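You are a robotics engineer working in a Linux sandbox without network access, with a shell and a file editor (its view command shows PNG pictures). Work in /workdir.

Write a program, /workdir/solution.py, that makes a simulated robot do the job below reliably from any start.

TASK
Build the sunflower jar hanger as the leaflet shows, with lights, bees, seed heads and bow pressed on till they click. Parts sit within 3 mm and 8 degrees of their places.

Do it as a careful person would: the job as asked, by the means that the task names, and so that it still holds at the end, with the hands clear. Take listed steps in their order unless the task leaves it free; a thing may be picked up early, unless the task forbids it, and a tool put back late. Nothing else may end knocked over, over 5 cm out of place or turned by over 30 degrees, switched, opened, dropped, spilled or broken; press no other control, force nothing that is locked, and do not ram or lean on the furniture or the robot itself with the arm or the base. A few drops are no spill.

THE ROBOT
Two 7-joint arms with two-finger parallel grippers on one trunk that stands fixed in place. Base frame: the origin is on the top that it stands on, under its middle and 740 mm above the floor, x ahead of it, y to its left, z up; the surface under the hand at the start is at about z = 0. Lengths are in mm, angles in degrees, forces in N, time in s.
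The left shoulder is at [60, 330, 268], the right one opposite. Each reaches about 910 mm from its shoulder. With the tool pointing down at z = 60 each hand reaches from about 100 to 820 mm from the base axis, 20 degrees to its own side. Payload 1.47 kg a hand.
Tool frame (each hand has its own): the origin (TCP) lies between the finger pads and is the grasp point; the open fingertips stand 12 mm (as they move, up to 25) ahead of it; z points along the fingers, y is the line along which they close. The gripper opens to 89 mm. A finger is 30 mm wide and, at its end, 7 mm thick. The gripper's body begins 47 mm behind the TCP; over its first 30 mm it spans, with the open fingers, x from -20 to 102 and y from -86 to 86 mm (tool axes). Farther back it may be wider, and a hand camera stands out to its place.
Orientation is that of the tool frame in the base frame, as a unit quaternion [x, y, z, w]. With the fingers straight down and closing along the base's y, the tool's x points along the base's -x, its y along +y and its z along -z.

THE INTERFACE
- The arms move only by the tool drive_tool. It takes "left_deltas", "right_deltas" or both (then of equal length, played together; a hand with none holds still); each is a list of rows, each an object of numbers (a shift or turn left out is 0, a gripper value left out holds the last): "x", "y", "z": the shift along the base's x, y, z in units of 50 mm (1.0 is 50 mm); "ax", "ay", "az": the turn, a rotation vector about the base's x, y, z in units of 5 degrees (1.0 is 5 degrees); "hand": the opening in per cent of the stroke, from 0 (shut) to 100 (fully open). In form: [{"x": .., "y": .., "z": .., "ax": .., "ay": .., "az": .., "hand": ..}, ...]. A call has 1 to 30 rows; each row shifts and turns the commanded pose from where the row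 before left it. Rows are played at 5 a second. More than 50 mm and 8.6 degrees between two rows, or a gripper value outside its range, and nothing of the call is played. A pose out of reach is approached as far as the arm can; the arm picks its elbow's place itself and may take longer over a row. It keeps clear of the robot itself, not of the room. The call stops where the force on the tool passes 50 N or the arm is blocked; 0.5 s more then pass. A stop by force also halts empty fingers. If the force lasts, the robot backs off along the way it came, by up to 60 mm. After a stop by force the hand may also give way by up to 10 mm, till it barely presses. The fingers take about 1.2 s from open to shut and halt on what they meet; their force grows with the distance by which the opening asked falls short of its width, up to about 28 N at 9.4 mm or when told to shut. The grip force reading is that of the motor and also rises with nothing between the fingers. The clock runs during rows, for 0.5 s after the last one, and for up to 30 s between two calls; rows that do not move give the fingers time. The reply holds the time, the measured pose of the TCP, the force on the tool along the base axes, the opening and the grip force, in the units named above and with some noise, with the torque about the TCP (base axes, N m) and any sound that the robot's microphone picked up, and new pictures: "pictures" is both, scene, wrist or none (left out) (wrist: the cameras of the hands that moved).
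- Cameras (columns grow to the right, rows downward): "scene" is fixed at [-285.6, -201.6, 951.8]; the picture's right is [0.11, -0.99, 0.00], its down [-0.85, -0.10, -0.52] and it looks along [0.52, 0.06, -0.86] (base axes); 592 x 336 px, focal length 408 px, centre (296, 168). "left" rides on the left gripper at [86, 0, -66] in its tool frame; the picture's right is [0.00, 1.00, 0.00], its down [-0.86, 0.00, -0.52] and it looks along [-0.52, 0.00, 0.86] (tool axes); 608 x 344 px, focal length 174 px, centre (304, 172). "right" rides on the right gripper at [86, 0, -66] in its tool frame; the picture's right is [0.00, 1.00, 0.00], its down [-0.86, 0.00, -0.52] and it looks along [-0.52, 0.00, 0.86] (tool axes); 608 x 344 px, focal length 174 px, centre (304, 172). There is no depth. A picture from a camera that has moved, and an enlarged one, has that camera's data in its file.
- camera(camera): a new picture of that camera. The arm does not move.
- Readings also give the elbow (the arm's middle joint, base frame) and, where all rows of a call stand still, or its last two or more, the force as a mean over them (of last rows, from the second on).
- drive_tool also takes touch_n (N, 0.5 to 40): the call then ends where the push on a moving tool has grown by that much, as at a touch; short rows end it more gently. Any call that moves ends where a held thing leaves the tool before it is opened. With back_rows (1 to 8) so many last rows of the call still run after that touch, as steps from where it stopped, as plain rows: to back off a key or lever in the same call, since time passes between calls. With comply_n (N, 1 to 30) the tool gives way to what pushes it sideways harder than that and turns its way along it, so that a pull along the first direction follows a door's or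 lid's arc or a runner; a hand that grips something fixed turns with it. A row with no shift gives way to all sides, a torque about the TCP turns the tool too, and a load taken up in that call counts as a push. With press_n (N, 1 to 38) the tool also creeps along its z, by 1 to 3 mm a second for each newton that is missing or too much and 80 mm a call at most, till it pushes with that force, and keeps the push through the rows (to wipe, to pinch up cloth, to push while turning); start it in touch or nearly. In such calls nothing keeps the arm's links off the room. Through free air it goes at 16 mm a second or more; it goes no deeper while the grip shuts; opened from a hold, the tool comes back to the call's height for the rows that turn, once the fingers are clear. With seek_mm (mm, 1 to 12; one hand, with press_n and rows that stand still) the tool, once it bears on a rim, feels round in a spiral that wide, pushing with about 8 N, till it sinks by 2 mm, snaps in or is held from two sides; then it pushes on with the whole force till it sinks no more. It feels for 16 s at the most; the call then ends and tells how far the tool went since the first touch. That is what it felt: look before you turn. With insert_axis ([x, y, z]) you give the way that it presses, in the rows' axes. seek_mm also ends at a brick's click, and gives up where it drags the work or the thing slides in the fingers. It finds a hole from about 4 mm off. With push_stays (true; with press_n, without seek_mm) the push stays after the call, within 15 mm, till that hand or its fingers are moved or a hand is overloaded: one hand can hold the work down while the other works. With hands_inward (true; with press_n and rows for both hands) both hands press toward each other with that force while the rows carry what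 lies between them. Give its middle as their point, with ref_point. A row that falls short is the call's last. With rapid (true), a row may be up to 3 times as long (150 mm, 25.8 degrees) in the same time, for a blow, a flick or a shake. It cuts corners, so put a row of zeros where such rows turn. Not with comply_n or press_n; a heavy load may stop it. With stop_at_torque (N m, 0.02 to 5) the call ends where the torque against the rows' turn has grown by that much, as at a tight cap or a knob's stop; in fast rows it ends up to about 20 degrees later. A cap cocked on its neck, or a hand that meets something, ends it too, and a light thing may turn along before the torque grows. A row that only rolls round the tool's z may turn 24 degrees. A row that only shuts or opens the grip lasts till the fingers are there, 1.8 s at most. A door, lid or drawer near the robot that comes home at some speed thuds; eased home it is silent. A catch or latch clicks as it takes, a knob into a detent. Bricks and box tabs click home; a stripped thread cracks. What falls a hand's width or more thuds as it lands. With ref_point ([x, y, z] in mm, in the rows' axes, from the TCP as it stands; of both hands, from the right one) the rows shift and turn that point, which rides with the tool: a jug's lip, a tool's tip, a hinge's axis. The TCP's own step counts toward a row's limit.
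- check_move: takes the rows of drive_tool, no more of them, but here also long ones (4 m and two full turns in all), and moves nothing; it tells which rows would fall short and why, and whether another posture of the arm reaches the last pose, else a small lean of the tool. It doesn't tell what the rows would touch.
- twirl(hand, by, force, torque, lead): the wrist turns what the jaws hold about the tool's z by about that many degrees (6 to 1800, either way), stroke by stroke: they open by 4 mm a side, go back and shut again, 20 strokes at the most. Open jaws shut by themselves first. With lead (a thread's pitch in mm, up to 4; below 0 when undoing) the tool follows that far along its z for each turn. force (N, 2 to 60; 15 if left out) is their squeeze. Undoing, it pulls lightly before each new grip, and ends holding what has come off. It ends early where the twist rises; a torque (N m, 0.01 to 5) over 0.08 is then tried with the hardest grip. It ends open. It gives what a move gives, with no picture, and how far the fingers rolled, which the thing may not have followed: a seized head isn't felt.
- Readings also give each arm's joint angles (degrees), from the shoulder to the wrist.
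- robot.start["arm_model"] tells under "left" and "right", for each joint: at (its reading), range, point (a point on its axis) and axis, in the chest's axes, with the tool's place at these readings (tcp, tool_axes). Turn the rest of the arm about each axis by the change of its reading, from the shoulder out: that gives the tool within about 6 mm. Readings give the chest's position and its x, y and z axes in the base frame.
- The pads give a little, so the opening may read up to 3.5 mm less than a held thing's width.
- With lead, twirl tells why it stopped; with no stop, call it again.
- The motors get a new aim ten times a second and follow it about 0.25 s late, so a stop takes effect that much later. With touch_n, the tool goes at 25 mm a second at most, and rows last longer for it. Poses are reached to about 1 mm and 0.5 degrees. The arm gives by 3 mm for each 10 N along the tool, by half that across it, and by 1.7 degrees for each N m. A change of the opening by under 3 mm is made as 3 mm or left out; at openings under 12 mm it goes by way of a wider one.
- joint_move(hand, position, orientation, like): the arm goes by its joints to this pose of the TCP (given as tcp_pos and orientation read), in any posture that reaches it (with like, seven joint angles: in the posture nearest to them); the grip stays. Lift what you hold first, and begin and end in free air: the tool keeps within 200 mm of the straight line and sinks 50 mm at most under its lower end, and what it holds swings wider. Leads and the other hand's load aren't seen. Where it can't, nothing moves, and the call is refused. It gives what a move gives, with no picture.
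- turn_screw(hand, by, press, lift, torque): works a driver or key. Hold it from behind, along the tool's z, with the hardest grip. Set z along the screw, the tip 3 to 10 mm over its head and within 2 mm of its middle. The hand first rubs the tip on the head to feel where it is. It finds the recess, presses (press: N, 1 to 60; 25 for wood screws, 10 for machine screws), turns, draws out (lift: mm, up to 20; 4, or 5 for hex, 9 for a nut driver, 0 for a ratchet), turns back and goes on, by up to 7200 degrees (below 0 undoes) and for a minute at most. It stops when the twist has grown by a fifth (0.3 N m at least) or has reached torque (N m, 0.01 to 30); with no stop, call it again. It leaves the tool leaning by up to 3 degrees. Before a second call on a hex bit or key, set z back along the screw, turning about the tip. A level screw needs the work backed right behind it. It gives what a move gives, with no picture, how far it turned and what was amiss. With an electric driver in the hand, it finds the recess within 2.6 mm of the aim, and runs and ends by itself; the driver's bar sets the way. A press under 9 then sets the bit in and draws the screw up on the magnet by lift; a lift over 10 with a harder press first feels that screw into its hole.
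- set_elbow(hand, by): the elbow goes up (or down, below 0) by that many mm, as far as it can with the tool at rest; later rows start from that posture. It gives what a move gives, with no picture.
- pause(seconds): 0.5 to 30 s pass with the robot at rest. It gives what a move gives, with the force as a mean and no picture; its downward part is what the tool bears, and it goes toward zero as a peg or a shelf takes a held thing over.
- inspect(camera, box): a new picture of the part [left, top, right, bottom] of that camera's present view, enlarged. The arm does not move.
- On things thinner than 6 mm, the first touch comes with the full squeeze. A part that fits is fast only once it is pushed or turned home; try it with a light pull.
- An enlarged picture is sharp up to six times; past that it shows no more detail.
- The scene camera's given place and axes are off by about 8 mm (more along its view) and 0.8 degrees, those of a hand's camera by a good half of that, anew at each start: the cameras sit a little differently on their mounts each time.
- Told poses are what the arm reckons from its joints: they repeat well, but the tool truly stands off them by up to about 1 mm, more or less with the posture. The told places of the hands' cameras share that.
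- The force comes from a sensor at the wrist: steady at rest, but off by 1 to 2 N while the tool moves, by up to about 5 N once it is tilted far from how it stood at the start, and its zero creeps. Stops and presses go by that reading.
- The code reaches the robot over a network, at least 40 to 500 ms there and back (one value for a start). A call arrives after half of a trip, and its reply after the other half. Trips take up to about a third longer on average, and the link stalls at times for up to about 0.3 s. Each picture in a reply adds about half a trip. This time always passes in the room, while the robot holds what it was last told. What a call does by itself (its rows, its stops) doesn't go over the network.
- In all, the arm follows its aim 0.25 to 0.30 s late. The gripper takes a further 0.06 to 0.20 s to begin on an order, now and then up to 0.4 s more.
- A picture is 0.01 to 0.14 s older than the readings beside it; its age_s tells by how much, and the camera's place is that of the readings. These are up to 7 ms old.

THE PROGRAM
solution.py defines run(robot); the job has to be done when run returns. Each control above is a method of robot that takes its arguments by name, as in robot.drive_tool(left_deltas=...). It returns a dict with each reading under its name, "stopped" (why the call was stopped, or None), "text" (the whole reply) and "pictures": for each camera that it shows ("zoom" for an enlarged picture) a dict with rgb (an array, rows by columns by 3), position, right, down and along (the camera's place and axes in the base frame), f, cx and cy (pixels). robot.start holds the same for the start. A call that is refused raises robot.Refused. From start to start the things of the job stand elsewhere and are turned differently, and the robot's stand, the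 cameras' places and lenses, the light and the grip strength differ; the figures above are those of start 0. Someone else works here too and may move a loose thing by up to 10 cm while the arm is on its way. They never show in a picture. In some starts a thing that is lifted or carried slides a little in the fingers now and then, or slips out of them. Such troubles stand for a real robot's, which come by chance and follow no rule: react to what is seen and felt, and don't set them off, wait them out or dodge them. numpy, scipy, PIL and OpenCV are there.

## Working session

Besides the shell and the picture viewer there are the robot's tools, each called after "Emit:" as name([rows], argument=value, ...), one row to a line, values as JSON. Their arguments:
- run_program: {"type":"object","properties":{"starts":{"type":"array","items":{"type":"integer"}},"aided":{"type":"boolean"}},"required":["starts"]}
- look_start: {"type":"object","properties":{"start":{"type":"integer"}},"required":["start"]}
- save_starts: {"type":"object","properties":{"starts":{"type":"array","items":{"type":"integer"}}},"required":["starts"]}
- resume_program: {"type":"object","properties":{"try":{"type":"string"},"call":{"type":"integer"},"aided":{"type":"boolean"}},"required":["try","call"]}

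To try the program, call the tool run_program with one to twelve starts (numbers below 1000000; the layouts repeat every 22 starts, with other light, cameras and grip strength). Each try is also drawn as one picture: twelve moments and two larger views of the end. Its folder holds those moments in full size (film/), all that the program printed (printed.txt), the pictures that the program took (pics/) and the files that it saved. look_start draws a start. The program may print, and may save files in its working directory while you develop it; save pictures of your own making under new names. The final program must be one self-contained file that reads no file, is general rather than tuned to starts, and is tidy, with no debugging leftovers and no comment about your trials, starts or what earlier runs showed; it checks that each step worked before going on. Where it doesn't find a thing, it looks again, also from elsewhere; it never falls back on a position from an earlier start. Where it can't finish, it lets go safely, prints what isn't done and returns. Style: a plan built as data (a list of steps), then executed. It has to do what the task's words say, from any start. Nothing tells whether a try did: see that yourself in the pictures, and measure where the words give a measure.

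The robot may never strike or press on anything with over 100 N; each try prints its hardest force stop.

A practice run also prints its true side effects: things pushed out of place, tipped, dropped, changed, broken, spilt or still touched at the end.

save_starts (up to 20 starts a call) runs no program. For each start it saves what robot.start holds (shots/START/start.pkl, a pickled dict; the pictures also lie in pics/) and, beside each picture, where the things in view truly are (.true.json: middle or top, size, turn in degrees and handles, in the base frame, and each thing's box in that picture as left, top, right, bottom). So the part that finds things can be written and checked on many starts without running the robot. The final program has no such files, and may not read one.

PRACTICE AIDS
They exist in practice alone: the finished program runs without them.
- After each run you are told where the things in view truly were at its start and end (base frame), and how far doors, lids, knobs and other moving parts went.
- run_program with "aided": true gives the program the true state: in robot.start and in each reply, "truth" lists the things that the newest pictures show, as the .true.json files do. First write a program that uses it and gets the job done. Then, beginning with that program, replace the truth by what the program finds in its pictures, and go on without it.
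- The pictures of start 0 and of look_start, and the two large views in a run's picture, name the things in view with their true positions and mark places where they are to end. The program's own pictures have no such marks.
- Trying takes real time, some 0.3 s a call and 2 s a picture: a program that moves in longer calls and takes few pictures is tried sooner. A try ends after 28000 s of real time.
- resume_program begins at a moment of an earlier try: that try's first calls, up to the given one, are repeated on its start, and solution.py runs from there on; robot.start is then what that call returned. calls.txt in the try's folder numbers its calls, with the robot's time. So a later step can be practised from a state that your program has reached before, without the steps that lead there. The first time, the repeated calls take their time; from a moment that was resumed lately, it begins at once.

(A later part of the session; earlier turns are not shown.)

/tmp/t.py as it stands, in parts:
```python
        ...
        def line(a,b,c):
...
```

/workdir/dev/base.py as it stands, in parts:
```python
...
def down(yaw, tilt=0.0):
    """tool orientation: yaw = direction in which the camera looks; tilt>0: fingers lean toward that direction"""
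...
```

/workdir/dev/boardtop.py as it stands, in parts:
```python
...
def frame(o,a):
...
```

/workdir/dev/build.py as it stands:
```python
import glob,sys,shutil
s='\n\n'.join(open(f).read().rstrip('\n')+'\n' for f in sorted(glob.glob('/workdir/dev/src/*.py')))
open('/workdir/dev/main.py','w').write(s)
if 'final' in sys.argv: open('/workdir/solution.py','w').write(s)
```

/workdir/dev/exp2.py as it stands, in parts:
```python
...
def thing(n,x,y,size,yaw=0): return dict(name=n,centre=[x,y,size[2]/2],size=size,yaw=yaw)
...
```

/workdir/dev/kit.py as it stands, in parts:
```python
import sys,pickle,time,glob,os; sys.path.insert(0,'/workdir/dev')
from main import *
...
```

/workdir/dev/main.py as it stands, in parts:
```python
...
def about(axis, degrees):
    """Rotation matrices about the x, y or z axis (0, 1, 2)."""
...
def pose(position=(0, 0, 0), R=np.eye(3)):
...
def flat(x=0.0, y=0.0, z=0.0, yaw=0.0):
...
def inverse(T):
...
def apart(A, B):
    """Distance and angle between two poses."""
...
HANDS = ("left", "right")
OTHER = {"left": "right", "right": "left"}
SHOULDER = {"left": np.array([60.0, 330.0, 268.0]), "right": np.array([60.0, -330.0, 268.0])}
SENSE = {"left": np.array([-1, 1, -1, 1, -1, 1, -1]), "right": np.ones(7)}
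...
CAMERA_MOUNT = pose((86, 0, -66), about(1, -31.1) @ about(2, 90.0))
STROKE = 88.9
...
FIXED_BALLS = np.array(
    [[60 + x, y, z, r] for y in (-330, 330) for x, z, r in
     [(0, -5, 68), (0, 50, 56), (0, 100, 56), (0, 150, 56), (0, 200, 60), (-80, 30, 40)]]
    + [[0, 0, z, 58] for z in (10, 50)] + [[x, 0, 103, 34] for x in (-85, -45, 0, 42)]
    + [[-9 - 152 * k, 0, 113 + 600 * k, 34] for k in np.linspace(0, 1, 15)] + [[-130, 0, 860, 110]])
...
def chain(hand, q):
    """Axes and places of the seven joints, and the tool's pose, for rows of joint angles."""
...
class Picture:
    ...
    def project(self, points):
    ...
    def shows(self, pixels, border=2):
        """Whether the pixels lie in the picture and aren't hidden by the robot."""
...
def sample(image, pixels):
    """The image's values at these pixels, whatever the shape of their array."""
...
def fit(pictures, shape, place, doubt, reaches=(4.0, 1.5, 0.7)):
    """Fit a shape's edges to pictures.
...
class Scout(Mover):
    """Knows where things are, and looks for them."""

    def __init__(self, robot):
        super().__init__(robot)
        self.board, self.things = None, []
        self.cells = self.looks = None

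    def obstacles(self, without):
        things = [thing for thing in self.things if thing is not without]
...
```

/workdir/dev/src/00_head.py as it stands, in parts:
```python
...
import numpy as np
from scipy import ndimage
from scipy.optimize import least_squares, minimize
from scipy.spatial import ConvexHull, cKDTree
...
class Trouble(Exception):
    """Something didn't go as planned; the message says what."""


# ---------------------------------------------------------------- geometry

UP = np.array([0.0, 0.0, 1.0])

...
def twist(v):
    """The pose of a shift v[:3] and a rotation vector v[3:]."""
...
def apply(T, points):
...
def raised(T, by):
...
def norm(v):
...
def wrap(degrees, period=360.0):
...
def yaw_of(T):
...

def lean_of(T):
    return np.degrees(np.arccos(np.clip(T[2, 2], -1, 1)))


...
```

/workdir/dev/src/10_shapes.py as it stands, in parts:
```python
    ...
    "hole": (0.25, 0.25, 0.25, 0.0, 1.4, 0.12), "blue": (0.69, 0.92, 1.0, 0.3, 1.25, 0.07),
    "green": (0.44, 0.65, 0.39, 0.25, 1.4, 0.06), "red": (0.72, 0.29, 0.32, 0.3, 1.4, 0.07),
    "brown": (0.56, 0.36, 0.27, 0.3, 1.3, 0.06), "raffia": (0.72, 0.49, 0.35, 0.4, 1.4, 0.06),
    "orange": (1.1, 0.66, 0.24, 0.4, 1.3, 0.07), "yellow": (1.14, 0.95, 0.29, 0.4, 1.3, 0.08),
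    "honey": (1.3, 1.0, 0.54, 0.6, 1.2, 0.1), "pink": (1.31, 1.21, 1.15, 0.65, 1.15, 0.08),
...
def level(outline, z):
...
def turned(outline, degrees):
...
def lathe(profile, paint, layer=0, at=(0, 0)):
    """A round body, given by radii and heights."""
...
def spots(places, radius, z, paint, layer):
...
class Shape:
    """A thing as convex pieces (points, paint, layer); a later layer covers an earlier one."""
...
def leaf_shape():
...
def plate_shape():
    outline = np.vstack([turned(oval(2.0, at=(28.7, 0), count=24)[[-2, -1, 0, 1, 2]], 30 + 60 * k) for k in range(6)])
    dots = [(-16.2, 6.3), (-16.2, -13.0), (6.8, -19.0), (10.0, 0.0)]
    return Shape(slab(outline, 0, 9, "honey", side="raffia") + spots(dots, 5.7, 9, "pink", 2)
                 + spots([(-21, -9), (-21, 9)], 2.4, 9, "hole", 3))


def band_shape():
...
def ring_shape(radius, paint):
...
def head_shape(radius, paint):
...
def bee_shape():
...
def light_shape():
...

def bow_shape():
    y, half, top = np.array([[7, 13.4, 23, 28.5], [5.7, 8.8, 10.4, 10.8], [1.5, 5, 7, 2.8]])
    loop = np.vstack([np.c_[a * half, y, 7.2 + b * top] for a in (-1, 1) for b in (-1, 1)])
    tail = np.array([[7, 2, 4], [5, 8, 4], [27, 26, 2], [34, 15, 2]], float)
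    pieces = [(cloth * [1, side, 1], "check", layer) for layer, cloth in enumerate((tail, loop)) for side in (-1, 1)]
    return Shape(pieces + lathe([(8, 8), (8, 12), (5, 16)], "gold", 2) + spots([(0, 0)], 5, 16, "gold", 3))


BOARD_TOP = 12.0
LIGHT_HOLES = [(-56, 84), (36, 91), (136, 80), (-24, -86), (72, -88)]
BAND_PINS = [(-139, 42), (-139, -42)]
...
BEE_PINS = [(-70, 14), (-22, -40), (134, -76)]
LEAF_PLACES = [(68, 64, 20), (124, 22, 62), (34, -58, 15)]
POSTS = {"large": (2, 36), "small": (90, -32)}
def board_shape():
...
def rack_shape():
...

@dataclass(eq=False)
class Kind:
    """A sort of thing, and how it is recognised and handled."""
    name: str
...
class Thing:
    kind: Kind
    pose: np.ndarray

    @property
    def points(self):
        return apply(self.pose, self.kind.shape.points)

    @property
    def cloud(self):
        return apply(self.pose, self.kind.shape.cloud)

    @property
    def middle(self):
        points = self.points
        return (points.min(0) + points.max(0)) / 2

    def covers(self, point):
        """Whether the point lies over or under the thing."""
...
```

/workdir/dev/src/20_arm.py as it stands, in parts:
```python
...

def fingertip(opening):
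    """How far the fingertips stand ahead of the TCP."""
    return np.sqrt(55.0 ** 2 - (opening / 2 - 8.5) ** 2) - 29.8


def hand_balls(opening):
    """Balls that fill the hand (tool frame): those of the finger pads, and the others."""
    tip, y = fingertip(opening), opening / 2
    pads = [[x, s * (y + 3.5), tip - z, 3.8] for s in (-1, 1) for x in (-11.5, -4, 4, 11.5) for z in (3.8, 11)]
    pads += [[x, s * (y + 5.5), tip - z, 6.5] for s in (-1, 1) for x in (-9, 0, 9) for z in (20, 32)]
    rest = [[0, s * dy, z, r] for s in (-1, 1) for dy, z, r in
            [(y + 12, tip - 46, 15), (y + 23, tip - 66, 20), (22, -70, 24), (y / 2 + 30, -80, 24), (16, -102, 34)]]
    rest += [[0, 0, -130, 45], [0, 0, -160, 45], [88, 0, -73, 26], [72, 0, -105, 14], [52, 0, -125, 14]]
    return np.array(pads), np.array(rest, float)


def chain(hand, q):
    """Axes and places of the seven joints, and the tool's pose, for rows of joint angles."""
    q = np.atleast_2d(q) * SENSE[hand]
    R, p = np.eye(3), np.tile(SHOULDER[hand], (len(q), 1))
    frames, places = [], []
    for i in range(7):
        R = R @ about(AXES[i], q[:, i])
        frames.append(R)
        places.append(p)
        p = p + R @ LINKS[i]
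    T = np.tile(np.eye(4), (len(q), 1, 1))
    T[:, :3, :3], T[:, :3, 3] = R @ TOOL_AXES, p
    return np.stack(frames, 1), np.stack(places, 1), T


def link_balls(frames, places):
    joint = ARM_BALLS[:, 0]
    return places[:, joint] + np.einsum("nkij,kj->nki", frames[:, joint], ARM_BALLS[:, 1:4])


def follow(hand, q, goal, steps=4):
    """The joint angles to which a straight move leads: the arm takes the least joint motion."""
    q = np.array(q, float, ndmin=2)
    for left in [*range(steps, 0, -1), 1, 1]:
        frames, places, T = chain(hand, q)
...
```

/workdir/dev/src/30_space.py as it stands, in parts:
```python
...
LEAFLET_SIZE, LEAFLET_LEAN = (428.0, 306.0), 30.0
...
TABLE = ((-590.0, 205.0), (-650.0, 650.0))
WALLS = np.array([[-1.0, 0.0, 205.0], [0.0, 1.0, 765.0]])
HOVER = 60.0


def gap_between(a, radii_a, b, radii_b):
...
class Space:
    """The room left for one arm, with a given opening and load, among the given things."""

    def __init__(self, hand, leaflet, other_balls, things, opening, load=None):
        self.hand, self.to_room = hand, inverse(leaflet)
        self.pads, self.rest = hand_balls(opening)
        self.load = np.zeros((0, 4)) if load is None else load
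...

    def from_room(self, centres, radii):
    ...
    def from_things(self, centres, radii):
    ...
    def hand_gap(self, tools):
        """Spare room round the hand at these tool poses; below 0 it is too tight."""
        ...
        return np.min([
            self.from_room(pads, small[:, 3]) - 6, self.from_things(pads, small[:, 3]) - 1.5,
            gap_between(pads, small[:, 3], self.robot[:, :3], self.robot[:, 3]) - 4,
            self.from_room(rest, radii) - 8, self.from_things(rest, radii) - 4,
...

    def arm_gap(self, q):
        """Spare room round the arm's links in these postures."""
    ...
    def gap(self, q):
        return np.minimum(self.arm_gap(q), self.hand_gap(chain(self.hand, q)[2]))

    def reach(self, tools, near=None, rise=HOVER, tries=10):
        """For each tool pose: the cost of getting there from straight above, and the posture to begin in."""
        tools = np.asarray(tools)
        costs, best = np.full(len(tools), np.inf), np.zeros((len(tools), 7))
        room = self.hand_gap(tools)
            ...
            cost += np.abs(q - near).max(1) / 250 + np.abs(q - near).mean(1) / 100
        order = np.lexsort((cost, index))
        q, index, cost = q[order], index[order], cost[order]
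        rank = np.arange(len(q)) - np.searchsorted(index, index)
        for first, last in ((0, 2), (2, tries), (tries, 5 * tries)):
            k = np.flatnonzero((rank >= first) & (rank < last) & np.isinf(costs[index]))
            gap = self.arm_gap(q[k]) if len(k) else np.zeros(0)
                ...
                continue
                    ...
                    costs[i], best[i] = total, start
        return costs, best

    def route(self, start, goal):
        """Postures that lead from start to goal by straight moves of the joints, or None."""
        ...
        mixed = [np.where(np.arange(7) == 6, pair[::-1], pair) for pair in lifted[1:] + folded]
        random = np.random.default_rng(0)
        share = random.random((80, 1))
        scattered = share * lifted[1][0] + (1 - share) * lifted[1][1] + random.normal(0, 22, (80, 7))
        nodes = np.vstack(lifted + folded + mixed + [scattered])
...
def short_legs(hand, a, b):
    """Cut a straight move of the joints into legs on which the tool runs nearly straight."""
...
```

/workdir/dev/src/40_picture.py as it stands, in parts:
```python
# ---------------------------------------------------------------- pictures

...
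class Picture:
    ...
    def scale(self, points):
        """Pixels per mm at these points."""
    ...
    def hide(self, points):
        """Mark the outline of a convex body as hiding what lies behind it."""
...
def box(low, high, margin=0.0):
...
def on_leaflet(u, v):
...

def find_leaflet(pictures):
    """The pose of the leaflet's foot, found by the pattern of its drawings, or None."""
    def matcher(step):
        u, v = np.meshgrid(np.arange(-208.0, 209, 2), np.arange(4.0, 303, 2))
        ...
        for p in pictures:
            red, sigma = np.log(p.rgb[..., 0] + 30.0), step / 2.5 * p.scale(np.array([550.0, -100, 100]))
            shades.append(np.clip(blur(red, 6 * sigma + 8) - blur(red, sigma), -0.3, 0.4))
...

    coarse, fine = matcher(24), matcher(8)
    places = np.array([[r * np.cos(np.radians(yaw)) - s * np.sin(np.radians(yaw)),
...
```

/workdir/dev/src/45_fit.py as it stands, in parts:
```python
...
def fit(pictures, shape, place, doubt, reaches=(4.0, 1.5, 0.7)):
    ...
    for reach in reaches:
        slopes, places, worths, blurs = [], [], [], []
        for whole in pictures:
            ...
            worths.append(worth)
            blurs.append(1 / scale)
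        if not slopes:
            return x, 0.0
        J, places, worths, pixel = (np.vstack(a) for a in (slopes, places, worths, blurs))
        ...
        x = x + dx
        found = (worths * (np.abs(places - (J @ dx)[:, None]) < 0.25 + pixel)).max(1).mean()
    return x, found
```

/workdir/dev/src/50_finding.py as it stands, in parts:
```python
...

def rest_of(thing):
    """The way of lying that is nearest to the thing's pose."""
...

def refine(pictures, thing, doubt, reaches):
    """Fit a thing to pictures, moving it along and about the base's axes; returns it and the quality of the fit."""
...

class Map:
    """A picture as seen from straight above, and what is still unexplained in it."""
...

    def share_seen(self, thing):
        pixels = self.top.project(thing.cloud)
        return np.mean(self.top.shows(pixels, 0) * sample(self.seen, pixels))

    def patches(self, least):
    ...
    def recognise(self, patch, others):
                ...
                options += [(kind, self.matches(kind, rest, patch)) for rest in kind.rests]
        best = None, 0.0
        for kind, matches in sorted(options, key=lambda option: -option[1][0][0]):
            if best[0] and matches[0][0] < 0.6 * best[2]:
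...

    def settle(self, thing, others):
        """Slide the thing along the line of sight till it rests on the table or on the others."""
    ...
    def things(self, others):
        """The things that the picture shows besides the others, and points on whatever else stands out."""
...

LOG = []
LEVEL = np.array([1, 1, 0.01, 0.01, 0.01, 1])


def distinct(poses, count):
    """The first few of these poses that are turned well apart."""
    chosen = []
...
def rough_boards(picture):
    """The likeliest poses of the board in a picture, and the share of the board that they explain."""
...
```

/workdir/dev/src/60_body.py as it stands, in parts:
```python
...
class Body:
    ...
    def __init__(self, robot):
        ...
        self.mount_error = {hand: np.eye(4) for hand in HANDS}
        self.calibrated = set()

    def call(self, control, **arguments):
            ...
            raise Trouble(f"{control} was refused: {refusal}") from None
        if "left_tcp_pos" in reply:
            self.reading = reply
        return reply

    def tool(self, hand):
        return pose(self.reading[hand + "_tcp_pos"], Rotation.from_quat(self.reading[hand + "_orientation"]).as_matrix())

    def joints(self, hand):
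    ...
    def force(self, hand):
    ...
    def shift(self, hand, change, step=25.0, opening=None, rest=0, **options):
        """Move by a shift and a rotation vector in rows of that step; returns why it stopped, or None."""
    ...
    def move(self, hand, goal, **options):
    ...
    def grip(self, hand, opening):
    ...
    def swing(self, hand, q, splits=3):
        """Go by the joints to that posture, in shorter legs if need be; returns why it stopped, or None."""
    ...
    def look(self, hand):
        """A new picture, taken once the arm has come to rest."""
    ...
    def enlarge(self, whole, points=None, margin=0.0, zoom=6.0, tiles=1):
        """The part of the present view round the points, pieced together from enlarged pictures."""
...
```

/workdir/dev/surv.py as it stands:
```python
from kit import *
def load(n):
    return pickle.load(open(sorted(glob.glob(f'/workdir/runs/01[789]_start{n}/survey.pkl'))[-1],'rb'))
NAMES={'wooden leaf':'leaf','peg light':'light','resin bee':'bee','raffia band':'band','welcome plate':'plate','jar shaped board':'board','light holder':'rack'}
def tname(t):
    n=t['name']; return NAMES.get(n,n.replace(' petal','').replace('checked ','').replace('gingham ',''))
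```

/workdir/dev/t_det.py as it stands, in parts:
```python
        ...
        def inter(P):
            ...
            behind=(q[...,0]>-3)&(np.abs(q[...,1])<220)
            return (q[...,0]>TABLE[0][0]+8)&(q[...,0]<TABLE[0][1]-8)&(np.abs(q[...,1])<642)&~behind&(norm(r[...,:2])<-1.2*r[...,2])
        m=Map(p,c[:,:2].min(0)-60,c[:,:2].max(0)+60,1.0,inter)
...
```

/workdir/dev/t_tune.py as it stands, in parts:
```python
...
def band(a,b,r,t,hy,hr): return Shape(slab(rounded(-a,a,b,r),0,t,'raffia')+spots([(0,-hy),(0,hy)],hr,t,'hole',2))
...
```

View /workdir/v/a.png

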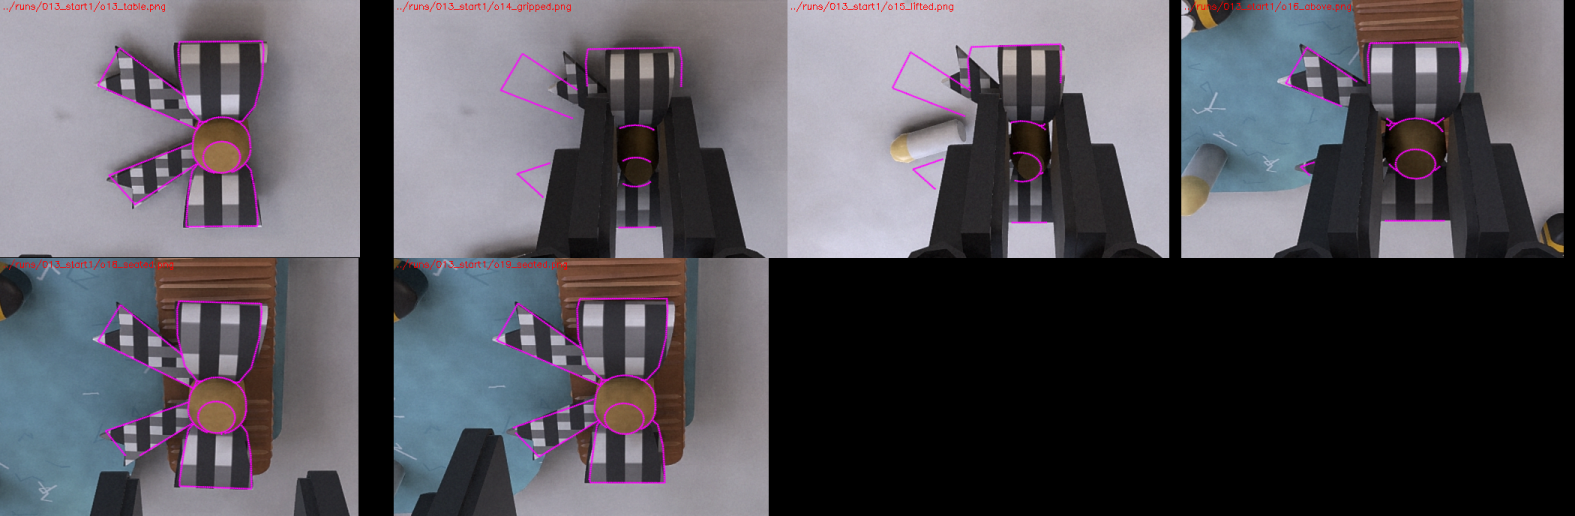

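View /workdir/v/b.png

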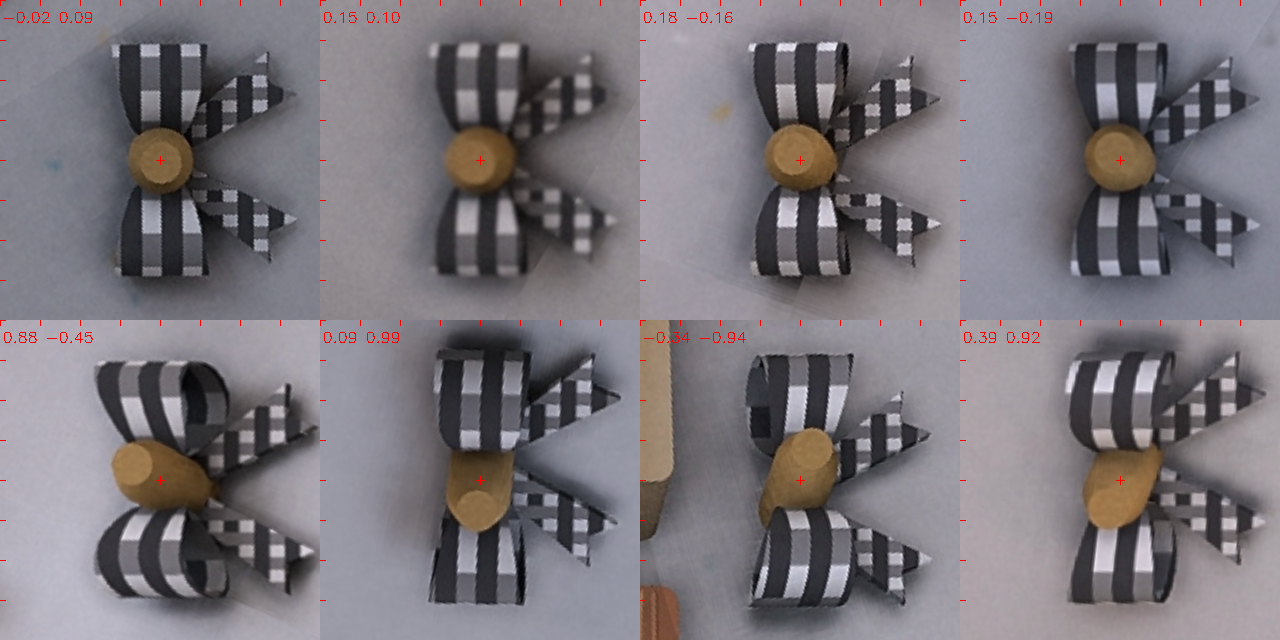

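```bash
cd /workdir; python3 - <<'E'
f='dev/src/10_shapes.py'; s=open(f).read()
old=s[s.index("def bow_shape():"):s.index("BOARD_TOP = 12.0")]
new='''def bow_shape():
    y, half, top = np.array([[7, 13.4, 23, 28.8], [5.7, 8.8, 10.6, 11.4], [1.5, 5, 7, 2.8]])
    loop = np.vstack([np.c_[a * half, y, 7.2 + b * top] for a in (-1, 1) for b in (-1, 1)])
    tails = [np.array([[7, 3, 4], [4, 9, 4], [27, 19.5, 2], point]) for point in ([27, 26.5, 2], [34, 16, 2])]
    pieces = [(cloth * [1, side, 1], "check", layer)
              for layer, cloth in zip((0, 0, 1), (*tails, loop)) for side in (-1, 1)]
    return Shape(pieces + lathe([(8, 0), (8, 12), (5, 16)], "gold", 1) + spots([(0, 0)], 5, 16, "gold", 2))


'''
s=s.replace(old,new)
s=s.replace('''    dots = [(-16.2, 6.3), (-16.2, -13.0), (6.8, -19.0), (10.0, 0.0)]''','''    dots = [(-16.2, 6.3), (-16.2, -13.0), (6.8, -19.0), (10.0, 0.0)]''')
s=s.replace('"green": (0.44, 0.65, 0.39, 0.25, 1.4, 0.06), "red": (0.72, 0.29, 0.32, 0.3, 1.4, 0.07)','"green": (0.44, 0.65, 0.39, 0.25, 1.6, 0.06), "red": (0.72, 0.29, 0.32, 0.3, 1.6, 0.07)')
s=s.replace('"orange": (1.1, 0.66, 0.24, 0.4, 1.3, 0.07), "yellow": (1.14, 0.95, 0.29, 0.4, 1.3, 0.08)','"orange": (1.1, 0.68, 0.24, 0.4, 1.55, 0.07), "yellow": (1.14, 0.95, 0.29, 0.4, 1.5, 0.08)')
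old=s[s.index("\n@dataclass(eq=False)\nclass Kind:"):s.index("@dataclass(eq=False)\nclass Thing:")]
new='''def fingertip(opening):
    """How far the fingertips stand ahead of the TCP."""
    return np.sqrt(55.0 ** 2 - (opening / 2 - 8.5) ** 2) - 29.8


UPRIGHT = np.eye(4)


@dataclass(eq=False)
class Hold:
    """A way to grip a thing that rests on a level surface."""
    width: float
    jaws: tuple  # yaws of the hand
    band: tuple  # heights between which the pads bear on it
    at: tuple = (0.0, 0.0)
    tilts: tuple = (0, 14, -14, 27, -28, -42)
    rest: np.ndarray = field(default_factory=lambda: UPRIGHT)
    shut: float = 0.0  # opening to ask for

    @cached_property
    def tools(self):
        """The tool's poses, in the thing's frame."""
        x, z = np.mgrid[-15:16, 0:38].reshape(2, -1)
        tools = []
        for R in (downward(yaw, tilt) for tilt in self.tilts for yaw in self.jaws):
            pad = np.c_[x, 0 * x, fingertip(self.width) - z] @ R.T
            height = self.band[0] - pad[:, 2].min()
            bearing = pad[pad[:, 2] + height < self.band[1], :2].mean(0)
            tools.append(inverse(self.rest) @ pose((*(self.at - bearing), height), R))
        return np.array(tools)


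@dataclass(eq=False)
class Kind:
    """A sort of thing, and how it is recognised and handled."""
    name: str
    shape: Shape
    turns: int  # into how many like sectors it falls about its upright axis; 0 if it is round
    clear: float  # share of its edges that a good picture shows
    holds: tuple = ()
    guesses: int = 1  # how many turns of it look much alike
    deck: float = 0.0  # height of its top, if other things can lie on it

    @cached_property
    def rests(self):
        """The ways in which it may lie on a level surface."""
        return list({id(rest): rest for rest in [UPRIGHT, *(hold.rest for hold in self.holds)]}.values())

    def yaws(self, step):
        """Turns that differ in looks, about step degrees apart."""
        period = 360 / self.turns if self.turns else step
        return np.linspace(0, period, max(round(period / step), 1), endpoint=False)

    def alike(self, T):
        """The poses in which it would lie just as in T."""
        return np.array([T @ flat(yaw=yaw) for yaw in np.linspace(0, 360, self.turns or 12, endpoint=False)])


AROUND = tuple(range(0, 360, 30))
LYING = flat(z=6.2) @ pose(R=about(1, 89.0)) @ flat(z=-27.5)
BOARD = Kind("board", board_shape(), 1, 0.72, guesses=2, deck=BOARD_TOP)
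RACK = Kind("rack", rack_shape(), 2, 0.72, deck=16)
LEAF = Kind("leaf", leaf_shape(), 2, 0.9, (Hold(26, (0, 180), (1.8, 9)),))
PLATE = Kind("plate", plate_shape(), 1, 0.78, (Hold(54, tuple(range(30, 360, 60)), (1.8, 9)),), 6, deck=9)
BAND = Kind("band", band_shape(), 2, 0.85, (Hold(32, (90, 270), (1.8, 11)),), deck=11)
BEE = Kind("bee", bee_shape(), 1, 0.77, (Hold(19, (0, 180), (1.8, 14)),), 4)
LIGHT = Kind("light", light_shape(), 0, 0.66, (
    Hold(13, AROUND, (14, 32)),
    Hold(13, (0, 180), (1.2, 12.4), (-3.8, 0), (25, 18, 0, -25, -45, -65), LYING),
    Hold(34, (90, 270), (1.2, 12.4), (-10.5, 0), (0, 25, -25, -45, -60), LYING)), 18)
RINGS = {(size, paint): Kind(f"{size} {paint} ring", ring_shape(radius, paint), 14, 0.77,
                             (Hold(24, tuple(np.arange(14) * 360 / 14), (4.6, 12)),))
         for size, paint, radius in [("large", "orange", 48), ("large", "yellow", 40),
                                     ("small", "orange", 36), ("small", "yellow", 29)]}
HEADS = {size: Kind(f"{paint} seed head", head_shape(radius, paint), 0, 0.93, (Hold(2 * radius, AROUND, (1.8, 9.3)),))
         for size, paint, radius in [("large", "red", 18), ("small", "brown", 14)]}
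BOW = Kind("bow", bow_shape(), 1, 0.5, (Hold(20, (90, 270), (6, 14), shut=15),), 6)
LOOSE_KINDS = [RACK, LEAF, PLATE, BAND, BEE, LIGHT, BOW, *RINGS.values(), *HEADS.values()]


'''
s=s.replace(old,new)
s=s.replace('''    def covers(self, point):''','''    @property
    def rest(self):
        """The way of lying that is nearest to its pose."""
        return max(self.kind.rests, key=lambda rest: rest[2, :3] @ self.pose[2, :3])

    def covers(self, point):''')
open(f,'w').write(s)

f='dev/src/20_arm.py'; s=open(f).read()
old=s[s.index("def fingertip(opening):"):s.index("def hand_balls(opening):")]
s=s.replace(old,'')
open(f,'w').write(s)

f='dev/src/50_finding.py'; s=open(f).read()
old=s[s.index("def rest_of(thing):"):s.index("def refine(")]
s=s.replace(old,'''LEVEL = np.array([1, 1, 0.01, 0.01, 0.01, 1])
GOOD = 0.72  # least quality of a fit that counts


''')
s=s.replace('''LOG = []
LEVEL = np.array([1, 1, 0.01, 0.01, 0.01, 1])
''','LOG = []\n')
s=s.replace('''    def share_seen(self, thing):
        pixels = self.top.project(thing.cloud)
        return np.mean(self.top.shows(pixels, 0) * sample(self.seen, pixels))
''','''    def sees(self, points):
        pixels = self.top.project(points)
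        return self.top.shows(pixels, 0) & (sample(self.seen, pixels) > 0.5)
''')
old=s[s.index("        best = None, 0.0\n"):s.index("    def settle(self")]
new='''        best, best_quality, least_gain = None, GOOD, 0.0
        for kind, matches in sorted(options, key=lambda option: -option[1][0][0]):
            gain, share, _ = matches[0]
            if gain < least_gain or share < 0.08:
                continue
            guesses = [self.settle(Thing(kind, T), others) for T in distinct([T for _, _, T in matches], kind.guesses)]
            for keep, reaches in ((4, (4,)), (1, (3, 1.5, 1))):
                fits = sorted((refine([self.picture], guess, LEVEL * [4, 4, 1, 1, 1, 12], reaches) for guess in guesses),
                              key=lambda found: -found[1])
                guesses = [thing for thing, _ in fits[:keep]]
            LOG.append((kind.name, fits[0][0], gain, share, fits[0][1], self.sees(fits[0][0].cloud).mean()))
            if fits[0][1] > best_quality:
                (best, best_quality), least_gain = fits[0], max(least_gain, 0.7 * gain)
        return best if best and self.sees(best.cloud).mean() > 0.55 else None

'''
s=s.replace(old,new)
open(f,'w').write(s)
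E
python3 dev/build.py; cd dev; sed -i 's/<642)/<635)/; s/TABLE\[0\]\[0\]+8/TABLE[0][0]+25/' t_det.py; export OMP_NUM_THREADS=1 OPENBLAS_NUM_THREADS=1; (python3 t_det.py /tmp/d1.pkl 0 1 2 3 4 5 6 7 8 9 10 > /tmp/d1.txt 2>&1 &  python3 t_det.py /tmp/d2.pkl 11 12 13 14 15 16 17 18 19 20 21 > /tmp/d2.txt 2>&1; wait); tail -n 2 /tmp/d1.txt; python3 t_det3.py /tmp/d1.pkl /tmp/d2.pkl; python3 t_det2.py /tmp/d1.pkl /tmp/d2.pkl | grep -v '^OFF' | grep -v '{}'
```

```text
10 4 5.6s 8 173
10 5 4.2s 8 124
large orange ring  51 [(0.72, 5, 3), (0.75, 11, 3), (0.76, 1, 4), (0.79, 4, 4), (0.81, 15, 3), (0.84, 20, 3), (0.84, 0, 0)] med 0.96
band               61 [(0.88, 7, 1), (0.9, 13, 4), (0.9, 10, 4), (0.9, 10, 2), (0.92, 15, 4), (0.92, 2, 3), (0.92, 19, 5)] med 1.01
small yellow ring  37 [(0.83, 20, 3), (0.89, 5, 0), (0.95, 0, 0), (0.95, 10, 1), (0.96, 17, 0), (0.98, 8, 0), (0.98, 21, 5)] med 1.04
plate              46 [(0.82, 7, 1), (0.83, 18, 1), (0.86, 18, 4), (0.87, 18, 0), (0.92, 6, 2), (0.93, 2, 2), (0.93, 6, 0)] med 1.02
leaf               161 [(0.83, 5, 3), (0.84, 0, 1), (0.86, 5, 5), (0.86, 10, 1), (0.87, 5, 3), (0.87, 8, 3), (0.88, 3, 1)] med 1.00
red seed head      51 [(0.93, 21, 4), (0.97, 2, 0), (0.99, 18, 5), (1.0, 10, 1), (1.0, 15, 0), (1.0, 19, 2), (1.0, 5, 0)] med 1.03
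bee                133 [(0.83, 6, 2), (0.84, 0, 3), (0.87, 10, 5), (0.87, 10, 0), (0.88, 7, 1), (0.89, 13, 1), (0.9, 13, 1)] med 1.02
light              232 [(0.73, 11, 0), (0.77, 10, 0), (0.79, 1, 0), (0.81, 0, 0), (0.83, 18, 0), (0.84, 7, 1), (0.84, 6, 4)] med 1.00
brown seed head    45 [(0.9, 10, 0), (0.9, 10, 3), (0.92, 0, 4), (0.93, 5, 0), (0.94, 10, 1), (0.94, 5, 5), (0.96, 5, 2)] med 1.01
rack               53 [(0.86, 0, 3), (0.87, 1, 5), (0.93, 19, 5), (0.93, 13, 4), (0.94, 18, 0), (0.94, 7, 4), (0.95, 9, 1)] med 1.02
bow                45 [(0.82, 10, 5), (0.88, 10, 4), (0.89, 7, 1), (0.89, 7, 4), (0.89, 8, 2), (0.9, 0, 3), (0.91, 21, 0)] med 0.99
large yellow ring  46 [(0.89, 20, 5), (0.9, 11, 3), (0.9, 9, 3), (0.9, 20, 3), (0.94, 20, 0), (0.94, 10, 1), (0.95, 8, 1)] med 1.02
small orange ring  36 [(0.82, 5, 3), (0.82, 10, 3), (0.86, 3, 5), (0.87, 10, 1), (0.88, 1, 4), (0.92, 5, 2), (0.94, 0, 4)] med 1.00
0 {'light': 4}
EXTRA 11 0 light [434.03  57.99   6.2 ] [141.64   0.28   0.73   0.59]
11 {'light': 6}
EXTRA 18 3 small yellow ring [ 479.46 -177.15    6.  ] [2074.28    0.86    1.08    1.  ]
18 {'small orange ring': 2, 'small yellow ring': 2, 'brown seed head': 2}
large orange ring  n= 51 e50/95 1.4 2.9 dy 0.2+-0.5 gain 5229 share5/50 0.72 0.85 q1/5/50 0.74 0.77 0.96
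band               n= 61 e50/95 1.1 2.8 dy 0.0+-0.3 gain 5026 share5/50 0.60 0.87 q1/5/50 0.89 0.90 1.01
small yellow ring  n= 36 e50/95 1.1 3.8 dy 0.1+-0.5 gain 1958 share5/50 0.69 0.85 q1/5/50 0.85 0.93 1.04
plate              n= 46 e50/95 1.2 3.6 dy -90.1+-0.4 gain 2217 share5/50 0.57 0.80 q1/5/50 0.82 0.86 1.02
leaf               n=161 e50/95 1.4 3.4 dy -0.0+-0.5 gain 1143 share5/50 0.70 0.84 q1/5/50 0.85 0.92 1.00
light              n=231 e50/95 1.2 3.4 dy -171.8+-94.9 gain 135 share5/50 0.17 0.27 q1/5/50 0.82 0.87 1.00
bee                n= 94 e50/95 1.2 3.3 dy -0.1+-0.5 gain 213 share5/50 0.24 0.34 q1/5/50 0.87 0.91 1.02
large yellow ring  n= 46 e50/95 1.4 3.8 dy -0.0+-0.5 gain 3742 share5/50 0.64 0.88 q1/5/50 0.89 0.90 1.02
small orange ring  n= 36 e50/95 1.5 4.2 dy 0.0+-0.6 gain 2942 share5/50 0.71 0.85 q1/5/50 0.82 0.85 1.00
red seed head      n=  9 e50/95 1.2 2.5 dy 0.1+-0.2 gain 1022 share5/50 0.64 0.86 q1/5/50 0.94 0.96 1.02
brown seed head    n=  7 e50/95 1.2 2.5 dy -0.3+-0.3 gain 655 share5/50 0.69 0.81 q1/5/50 0.90 0.90 0.99
bow                n=  3 e50/95 1.0 1.4 dy -0.0+-0.6 gain 547 share5/50 0.24 0.31 q1/5/50 0.82 0.83 0.88
```

View /workdir/v/a.png

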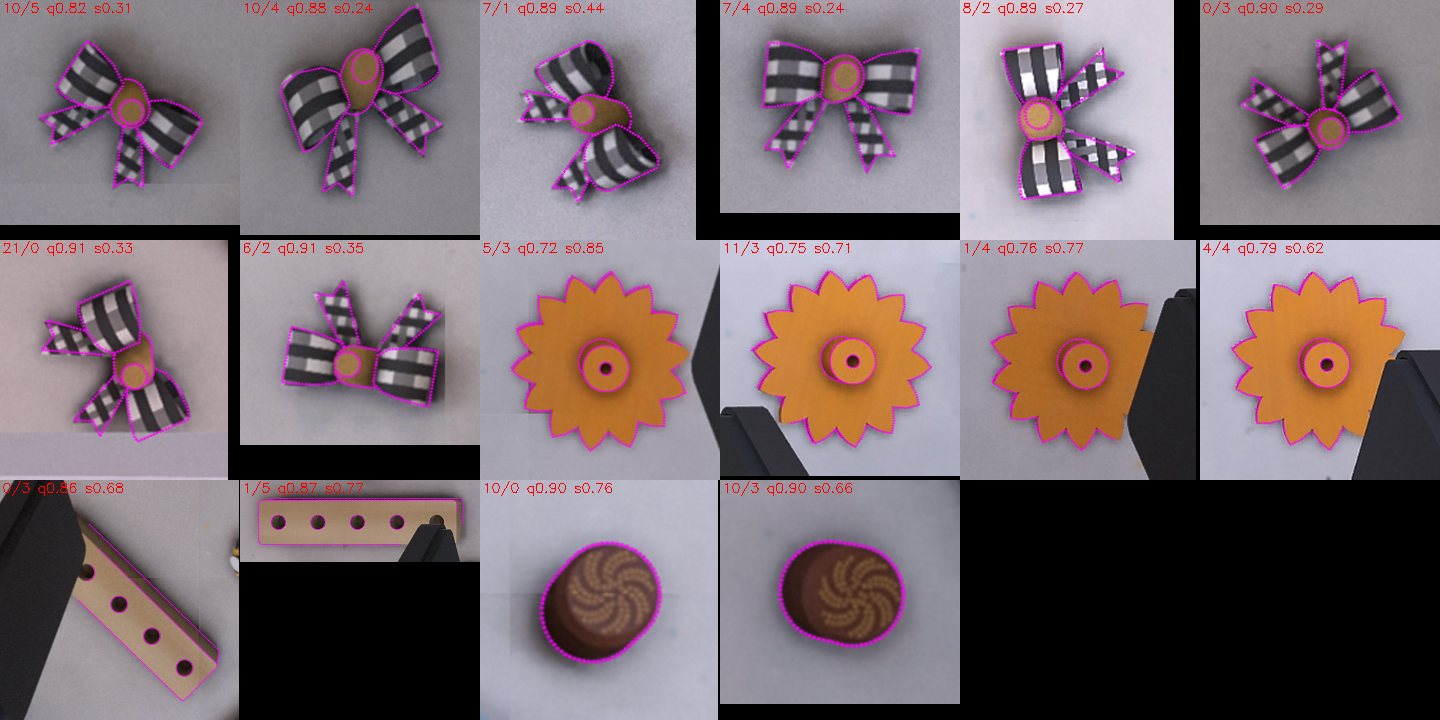

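```bash
cd /workdir; python3 - <<'E'
f='dev/src/45_fit.py'; s=open(f).read()
s=s.replace("slopes, places, worths, blurs = [], [], [], []","slopes, places, worths, blurs, bold = [], [], [], [], []")
s=s.replace("            blurs.append(1 / scale)\n","            blurs.append(1 / scale)\n            bold.append(np.where(inside == outside, 0.2, 1.0))\n")
s=s.replace("found = (worths * (np.abs(places - (J @ dx)[:, None]) < 0.25 + pixel)).max(1).mean()","found = np.average((worths * (np.abs(places - (J @ dx)[:, None]) < 0.25 + pixel)).max(1), weights=np.hstack(bold))")
open(f,'w').write(s)
E
python3 dev/build.py; mkdir -p /tmp/w; cp dev/*.py /tmp/w/; cd /tmp/w; sed -i "s#sys.path.insert(0,'/workdir/dev')#sys.path.insert(0,'/tmp/w')#" kit.py; export OMP_NUM_THREADS=1 OPENBLAS_NUM_THREADS=1; nohup python3 t_det.py /tmp/d1.pkl 0 1 2 3 4 5 6 7 8 9 10 > /tmp/d1.txt 2>&1 &
cd /tmp/w; export OMP_NUM_THREADS=1 OPENBLAS_NUM_THREADS=1; nohup python3 t_det.py /tmp/d2.pkl 11 12 13 14 15 16 17 18 19 20 21 > /tmp/d2.txt 2>&1 &
cd /workdir; grep -h -i "left the tool" -r runs/014_start1/*.txt | cut -c1-400 | head -3; grep -h -o "stopped[^|]\{0,200\}" runs/01[0-4]_start1/calls.txt | sort | uniq -c | sort -rn | head; grep -h -o -i "[^ ]* [^ ]* [^ ]* touch[^\[]\{0,160\}" runs/013_start1/printed.txt | sort | uniq -c | sort -rn | head -5; head -c 600 runs/013_start1/calls.txt
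```

```text
0.3 ok stopped (right hand): the held thing left the tool; the commanded pose is now the measured one [-55.16  -8.19  12.92 138.96 -39.46   9.24 114.09] [ 5.46  7.39 -8.22 -5.96 12.46 17.16  1.31] dt 1.6
      1    touch t 394.3 
1 2.0 s joint_move
2 4.0 s joint_move
3 5.9 s joint_move
4 6.1 s camera
5 6.5 s inspect
6 6.8 s inspect
7 7.2 s inspect
8 7.5 s inspect
9 8.9 s joint_move
10 12.3 s joint_move
11 15.7 s joint_move
12 16.1 s camera
13 16.4 s inspect
14 16.8 s inspect
15 17.1 s inspect
16 17.5 s inspect
17 19.5 s joint_move
18 19.8 s camera
19 20.1 s inspect
20 20.4 s inspect
21 22.6 s joint_move
22 24.2 s joint_move
23 26.8 s joint_move
24 29.0 s joint_move
25 31.2 s joint_move
26 31.4 s camera
27 31.8 s inspect
28 32.1 s inspect
29 32.5 s inspect
30 32.8 s inspect
31 36.2 s joint_move
32 39.5 s joint_move
33 3
```

```bash
cd /workdir; python3 - <<'E'
f='dev/src/30_space.py'; s=open(f).read()
s=s.replace('''    def __init__(self, hand, leaflet, other_balls, things, opening, load=None):
        self.hand, self.to_room = hand, inverse(leaflet)
''','''    def __init__(self, hand, leaflet, other_balls, things, opening, load=None, refused=()):
        self.hand, self.to_room, self.refused = hand, inverse(leaflet), refused
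''')
s=s.replace('''            self.from_room(pads, small[:, 3]) - 6, self.from_things(pads, small[:, 3]) - 1.5,
''','''            np.where((pads[..., 2] - small[:, 3])[:, :len(self.pads)].min(-1) > 0.5, 100, -1),
            self.from_room(pads, small[:, 3]) - 6, self.from_things(pads, small[:, 3]) - 1.5,
''')
s=s.replace('''        return np.minimum(self.arm_gap(q), self.hand_gap(chain(self.hand, q)[2]))
''','''        """Spare room in these postures, for an arm on its way over the table."""
        tools = chain(self.hand, q)[2]
        return np.min([self.arm_gap(q), self.hand_gap(tools), self.height(tools) - 25], 0)

    def height(self, tools):
        """How high the hand and its load stand over the table."""
        balls = np.vstack([self.pads, self.rest, self.load])
        return (apply(tools, balls[:, :3])[..., 2] - balls[:, 3]).min(-1)
''')
s=s.replace('''        tools = np.asarray(tools)
        costs, best''','''        _, first, copies = np.unique(np.round(tools, 1).reshape(-1, 16) + 0.0, return_index=True, return_inverse=True, axis=0)
        tools, copies = np.reshape(tools, (-1, 4, 4))[first], copies.reshape(np.shape(tools)[:-2])
        costs, best''')
s=s.replace('''        order = np.lexsort((cost, index))''','''        for refused in self.refused:
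            cost += 4 * np.exp(-(np.abs(q - refused).max(1) / 30) ** 2)
        order = np.lexsort((cost, index))''')
s=s.replace("        for first, last in ((0, 2), (2, tries), (tries, 5 * tries)):\n            k = np.flatnonzero((rank >= first) & (rank < last)","        for low, high in ((0, 2), (2, 10), (10, 50)):\n            k = np.flatnonzero((rank >= low) & (rank < high)")
s=s.replace("rise=HOVER, tries=10):","rise=HOVER):")
s=s.replace("        return costs, best\n","        return costs[copies], best[copies]\n")
s=s.replace("        random = np.random.default_rng(0)\n","")
s=s.replace("random.random((80, 1))","RANDOM.random((80, 1))").replace("random.normal(0, 22","RANDOM.normal(0, 22")
s=s.replace("HOVER = 60.0\n","HOVER = 60.0\nRANDOM = np.random.default_rng(0)\n")
open(f,'w').write(s)

f='dev/src/40_picture.py'; s=open(f).read()
s=s.replace('''def find_leaflet(pictures):
    """The pose of the leaflet's foot, found by the pattern of its drawings, or None."""
''','''def find_leaflet(pictures, near=None):
    """The pose of the leaflet's foot, found by the pattern of its drawings, or None."""
    middle = apply(flat(550, -100) if near is None else near, on_leaflet(0.0, 150.0))

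''')
s=s.replace("step / 2.5 * p.scale(np.array([550.0, -100, 100]))","step / 2.5 * p.f / norm(middle - p.camera[:3, 3])")
old=s[s.index("    coarse, fine = matcher(24), matcher(8)"):]
new='''    if near is None:
        places = np.array([[*turned(np.array([ahead, aside]), yaw), yaw]
                           for yaw in range(-75, 76, 8) for ahead in range(200, 760, 20) for aside in range(-620, 621, 22)])
        scores = np.concatenate(list(map(matcher(24), np.array_split(places, 20))))
        guesses = places[np.argsort(-scores)[:12]]
    else:
        guesses = np.array([[*near[:2, 3], yaw_of(near)]])
    fine = matcher(8)
    fits = [minimize(lambda x: -fine([x])[0], guess, method="Nelder-Mead",
                     options=dict(initial_simplex=guess + np.diag([12, 12, 4, 0])[:, :3], xatol=0.3, fatol=1e-3))
            for guess in guesses]
    best = min(fits, key=lambda found: found.fun)
    return flat(best.x[0], best.x[1], 0, best.x[2]) if best.fun < -0.3 else near
'''
s=s.replace(old,new)
open(f,'w').write(s)

f='dev/src/50_finding.py'; s=open(f).read()
old=s[s.index("def refine("):s.index("class Map:")]
new='''def refine(pictures, thing, doubt, reaches, squash=1.0):
    """Fit a thing to pictures, moving it along and about the base's axes; returns it and the quality of the fit."""
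    pivot = pose(thing.middle)
    start, squashed = inverse(pivot) @ thing.pose, np.diag([squash, 1, 1, 1])
    x, found = fit(pictures, thing.kind.shape, lambda x, _: pivot @ twist(x) @ start @ squashed, doubt, reaches)
    return Thing(thing.kind, pivot @ twist(x) @ start), found / thing.kind.clear


'''
s=s.replace(old,new)
s=s.replace("            LOG.append((kind.name, fits[0][0], gain, share, fits[0][1], self.sees(fits[0][0].cloud).mean()))\n","")
s=s.replace("LOG = []\n\n\n","")
open(f,'w').write(s)

f='dev/src/00_head.py'; s=open(f).read()
s=s.replace("from scipy import ndimage\n","").replace("import least_squares, minimize","import minimize")
s=s.replace('''    return np.degrees(np.arccos(np.clip(T[2, 2], -1, 1)))''','''    """The angle between a pose's z axis and the vertical line."""
    return np.degrees(np.arccos(np.minimum(np.abs(T[..., 2, 2]), 1)))''')
open(f,'w').write(s)

f='dev/src/60_body.py'; s=open(f).read()
s=s.replace('''        if "left_tcp_pos" in reply:
            self.reading = reply
        return reply
''','''        if "left_tcp_pos" in reply:
            self.reading = reply
        self.clicks += any(sound in str(reply.get("heard")) for sound in ("snap", "click"))
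        if "left the tool" in (reply.get("stopped") or ""):
            raise Dropped("the part slipped out of the fingers")
        return reply
''')
s=s.replace("        self.calibrated = set()\n","        self.calibrated, self.clicks = set(), 0\n")
open(f,'w').write(s)
f='dev/src/00_head.py'; s=open(f).read()
s=s.replace('''the message says what."""
''','''the message says what."""


class Dropped(Trouble):
    """What a hand held is no longer in it."""
''')
open(f,'w').write(s)
E
cat > dev/src/70_mover.py <<'E'
class Mover(Body):
    """Takes the hands from place to place without touching anything."""

    def __init__(self, robot):
        super().__init__(robot)
        self.leaflet, self.parked = None, set()
        self.refused = {hand: [] for hand in HANDS}

    def obstacles(self, without):
        return np.zeros((0, 3))

    def load(self, hand):
        return None

    def space(self, hand):
        """The room for that arm as things are now."""
        return Space(hand, self.leaflet, self.balls(OTHER[hand]), self.obstacles(()), self.opening(hand),
                     self.load(hand), self.refused[hand])

    def space_for(self, hand, opening, without=()):
        """The room for that arm with that opening, once the other one is parked."""
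        other = self.balls(OTHER[hand])[:None if OTHER[hand] in self.parked else 2]
        return Space(hand, self.leaflet, other, self.obstacles(without), opening, None, self.refused[hand])

    def travel(self, hand, q):
        way = self.space(hand).route(self.joints(hand), q)
        try:
            if way is None:
                raise Trouble(f"there is no free way for the {hand} arm")
            self.parked.discard(hand)
            for a, b in zip(way, way[1:]):
                for leg in short_legs(hand, a, b):
                    stopped = self.swing(hand, leg)
                    if stopped:
                        raise Trouble(f"the {hand} arm was stopped on its way: {stopped}")
        except Dropped:
            raise
        except Trouble:
            self.refused[hand].append(q)
            raise

    def rise(self, hand):
        """Lift a hand that stands low straight up, clear of the work."""
        height = self.space(hand).height(self.tool(hand))
        if height < HOVER - 5:
            self.shift(hand, [0, 0, HOVER + 5 - height], step=15)

    def park(self, hand):
        """Fold the arm up over its own base, facing away from the other one."""
        if hand in self.parked:
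            return
        side, roll = (1 if hand == "left" else -1), self.joints(hand)[6] * SENSE[hand][6]
        options = np.array([[side * out, -25, 0, 75, 0, 130, np.clip(roll + turn, -150, 150)]
                            for out in range(0, 151, 15) for turn in (0, 60, -60, 120, -120)])
        cost = np.abs(side * options[:, 0] - 75) / 15 + np.abs(options[:, 6] - roll) / 60
        options = options * SENSE[hand]
        cost += sum(4 * (np.abs(options - q).max(1) < 10) for q in self.refused[hand])
        self.travel(hand, options[np.argmin(cost + np.maximum(15 - self.space(hand).gap(options), 0))])
        self.parked.add(hand)

    def view(self, hand, point, distance, slopes=(0, 15, 30), yaws=AROUND):
        """Aim the hand's camera at the point, as steeply as can be; returns whether that was possible."""
        options = [(yaw, slope) for slope in slopes for yaw in yaws]
        tools = []
        for yaw, slope in options:
            R = downward(yaw, slope - 31.1)
            tools.append(pose(point - R @ (CAMERA_MOUNT[:3, 3] + distance * CAMERA_MOUNT[:3, 2]), R))
        costs, q = self.space_for(hand, STROKE).reach(tools, self.joints(hand), rise=0)
        costs += np.abs(np.array(options)[:, 1]) / 30
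        if np.isinf(costs.min()):
            return False
        self.park(OTHER[hand])
        self.travel(hand, q[np.argmin(costs)])
        if self.opening(hand) < STROKE - 5:
            self.grip(hand, STROKE)
        return True
E
cat > dev/src/75_scout.py <<'E'
class Scout(Mover):
    """Knows where things are, and looks for them."""

    def __init__(self, robot):
        super().__init__(robot)
        self.board, self.things, self.clutter = None, [], np.zeros((0, 3))
        self.done, self.views = [], []
        self.cells = self.doubt = self.seen = None

    @property
    def fitted(self):
        return [Thing(step.kind, self.board.pose @ step.seat) for step in self.done]

    def obstacles(self, without):
        """Points on all but these things; the board and whatever bears them count as a little lower than they are."""
        clouds = [self.clutter + [0, 0, 6]]
        for thing in [self.board, *self.fitted, *self.things] if self.board else []:
            if thing not in without:
                bears = thing is self.board or any(thing.bears(other) for other in without)
                clouds.append(thing.cloud - 3 * bears * UP)
        return np.vstack(clouds)

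    def get_bearings(self):
        """Find the leaflet and the board, turning the hands if need be, and calibrate both cameras."""
        pictures = [self.picture(data, name) for name, data in self.robot.start["pictures"].items()]
        for turn in (40, -80, None):
            self.leaflet = find_leaflet(pictures)
            poses, share = max((rough_boards(p) for p in pictures), key=lambda found: found[1])
            if self.leaflet is not None and share > 0.15:
                break
            if turn is None:
                raise Trouble("the leaflet and the board can't be found")
            for hand in HANDS:
                self.shift(hand, [0, 0, 30, 0, 0, turn], touch_n=10)
                pictures.append(self.look(hand))
        self.board = Thing(BOARD, poses[0])
        views = [view for hand in sorted(HANDS, key=lambda hand: -norm(SHOULDER[hand] - self.board.middle))
                 for view in self.calibrate(hand)]
        self.leaflet = find_leaflet(views, self.leaflet)
        self.lay_out_cells()

    def calibrate(self, hand):
        """Find how the camera sits on its mount, from views of the board from several sides; returns these."""
        wholes, views, yaws = [], [], list(range(0, 360, 20))
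        for along, slopes in ((0, (25, 10, 40)), (100, (10, 25)), (-100, (35, 20)), (0, (5, 20))) * 2:
            aim = apply(self.board.pose, [along, 0, BOARD_TOP])
            try:
                if len(views) == 4 or not (self.view(hand, aim, 240, slopes, yaws or AROUND)
                                           or self.view(hand, aim, 280, (10, 30, 45))):
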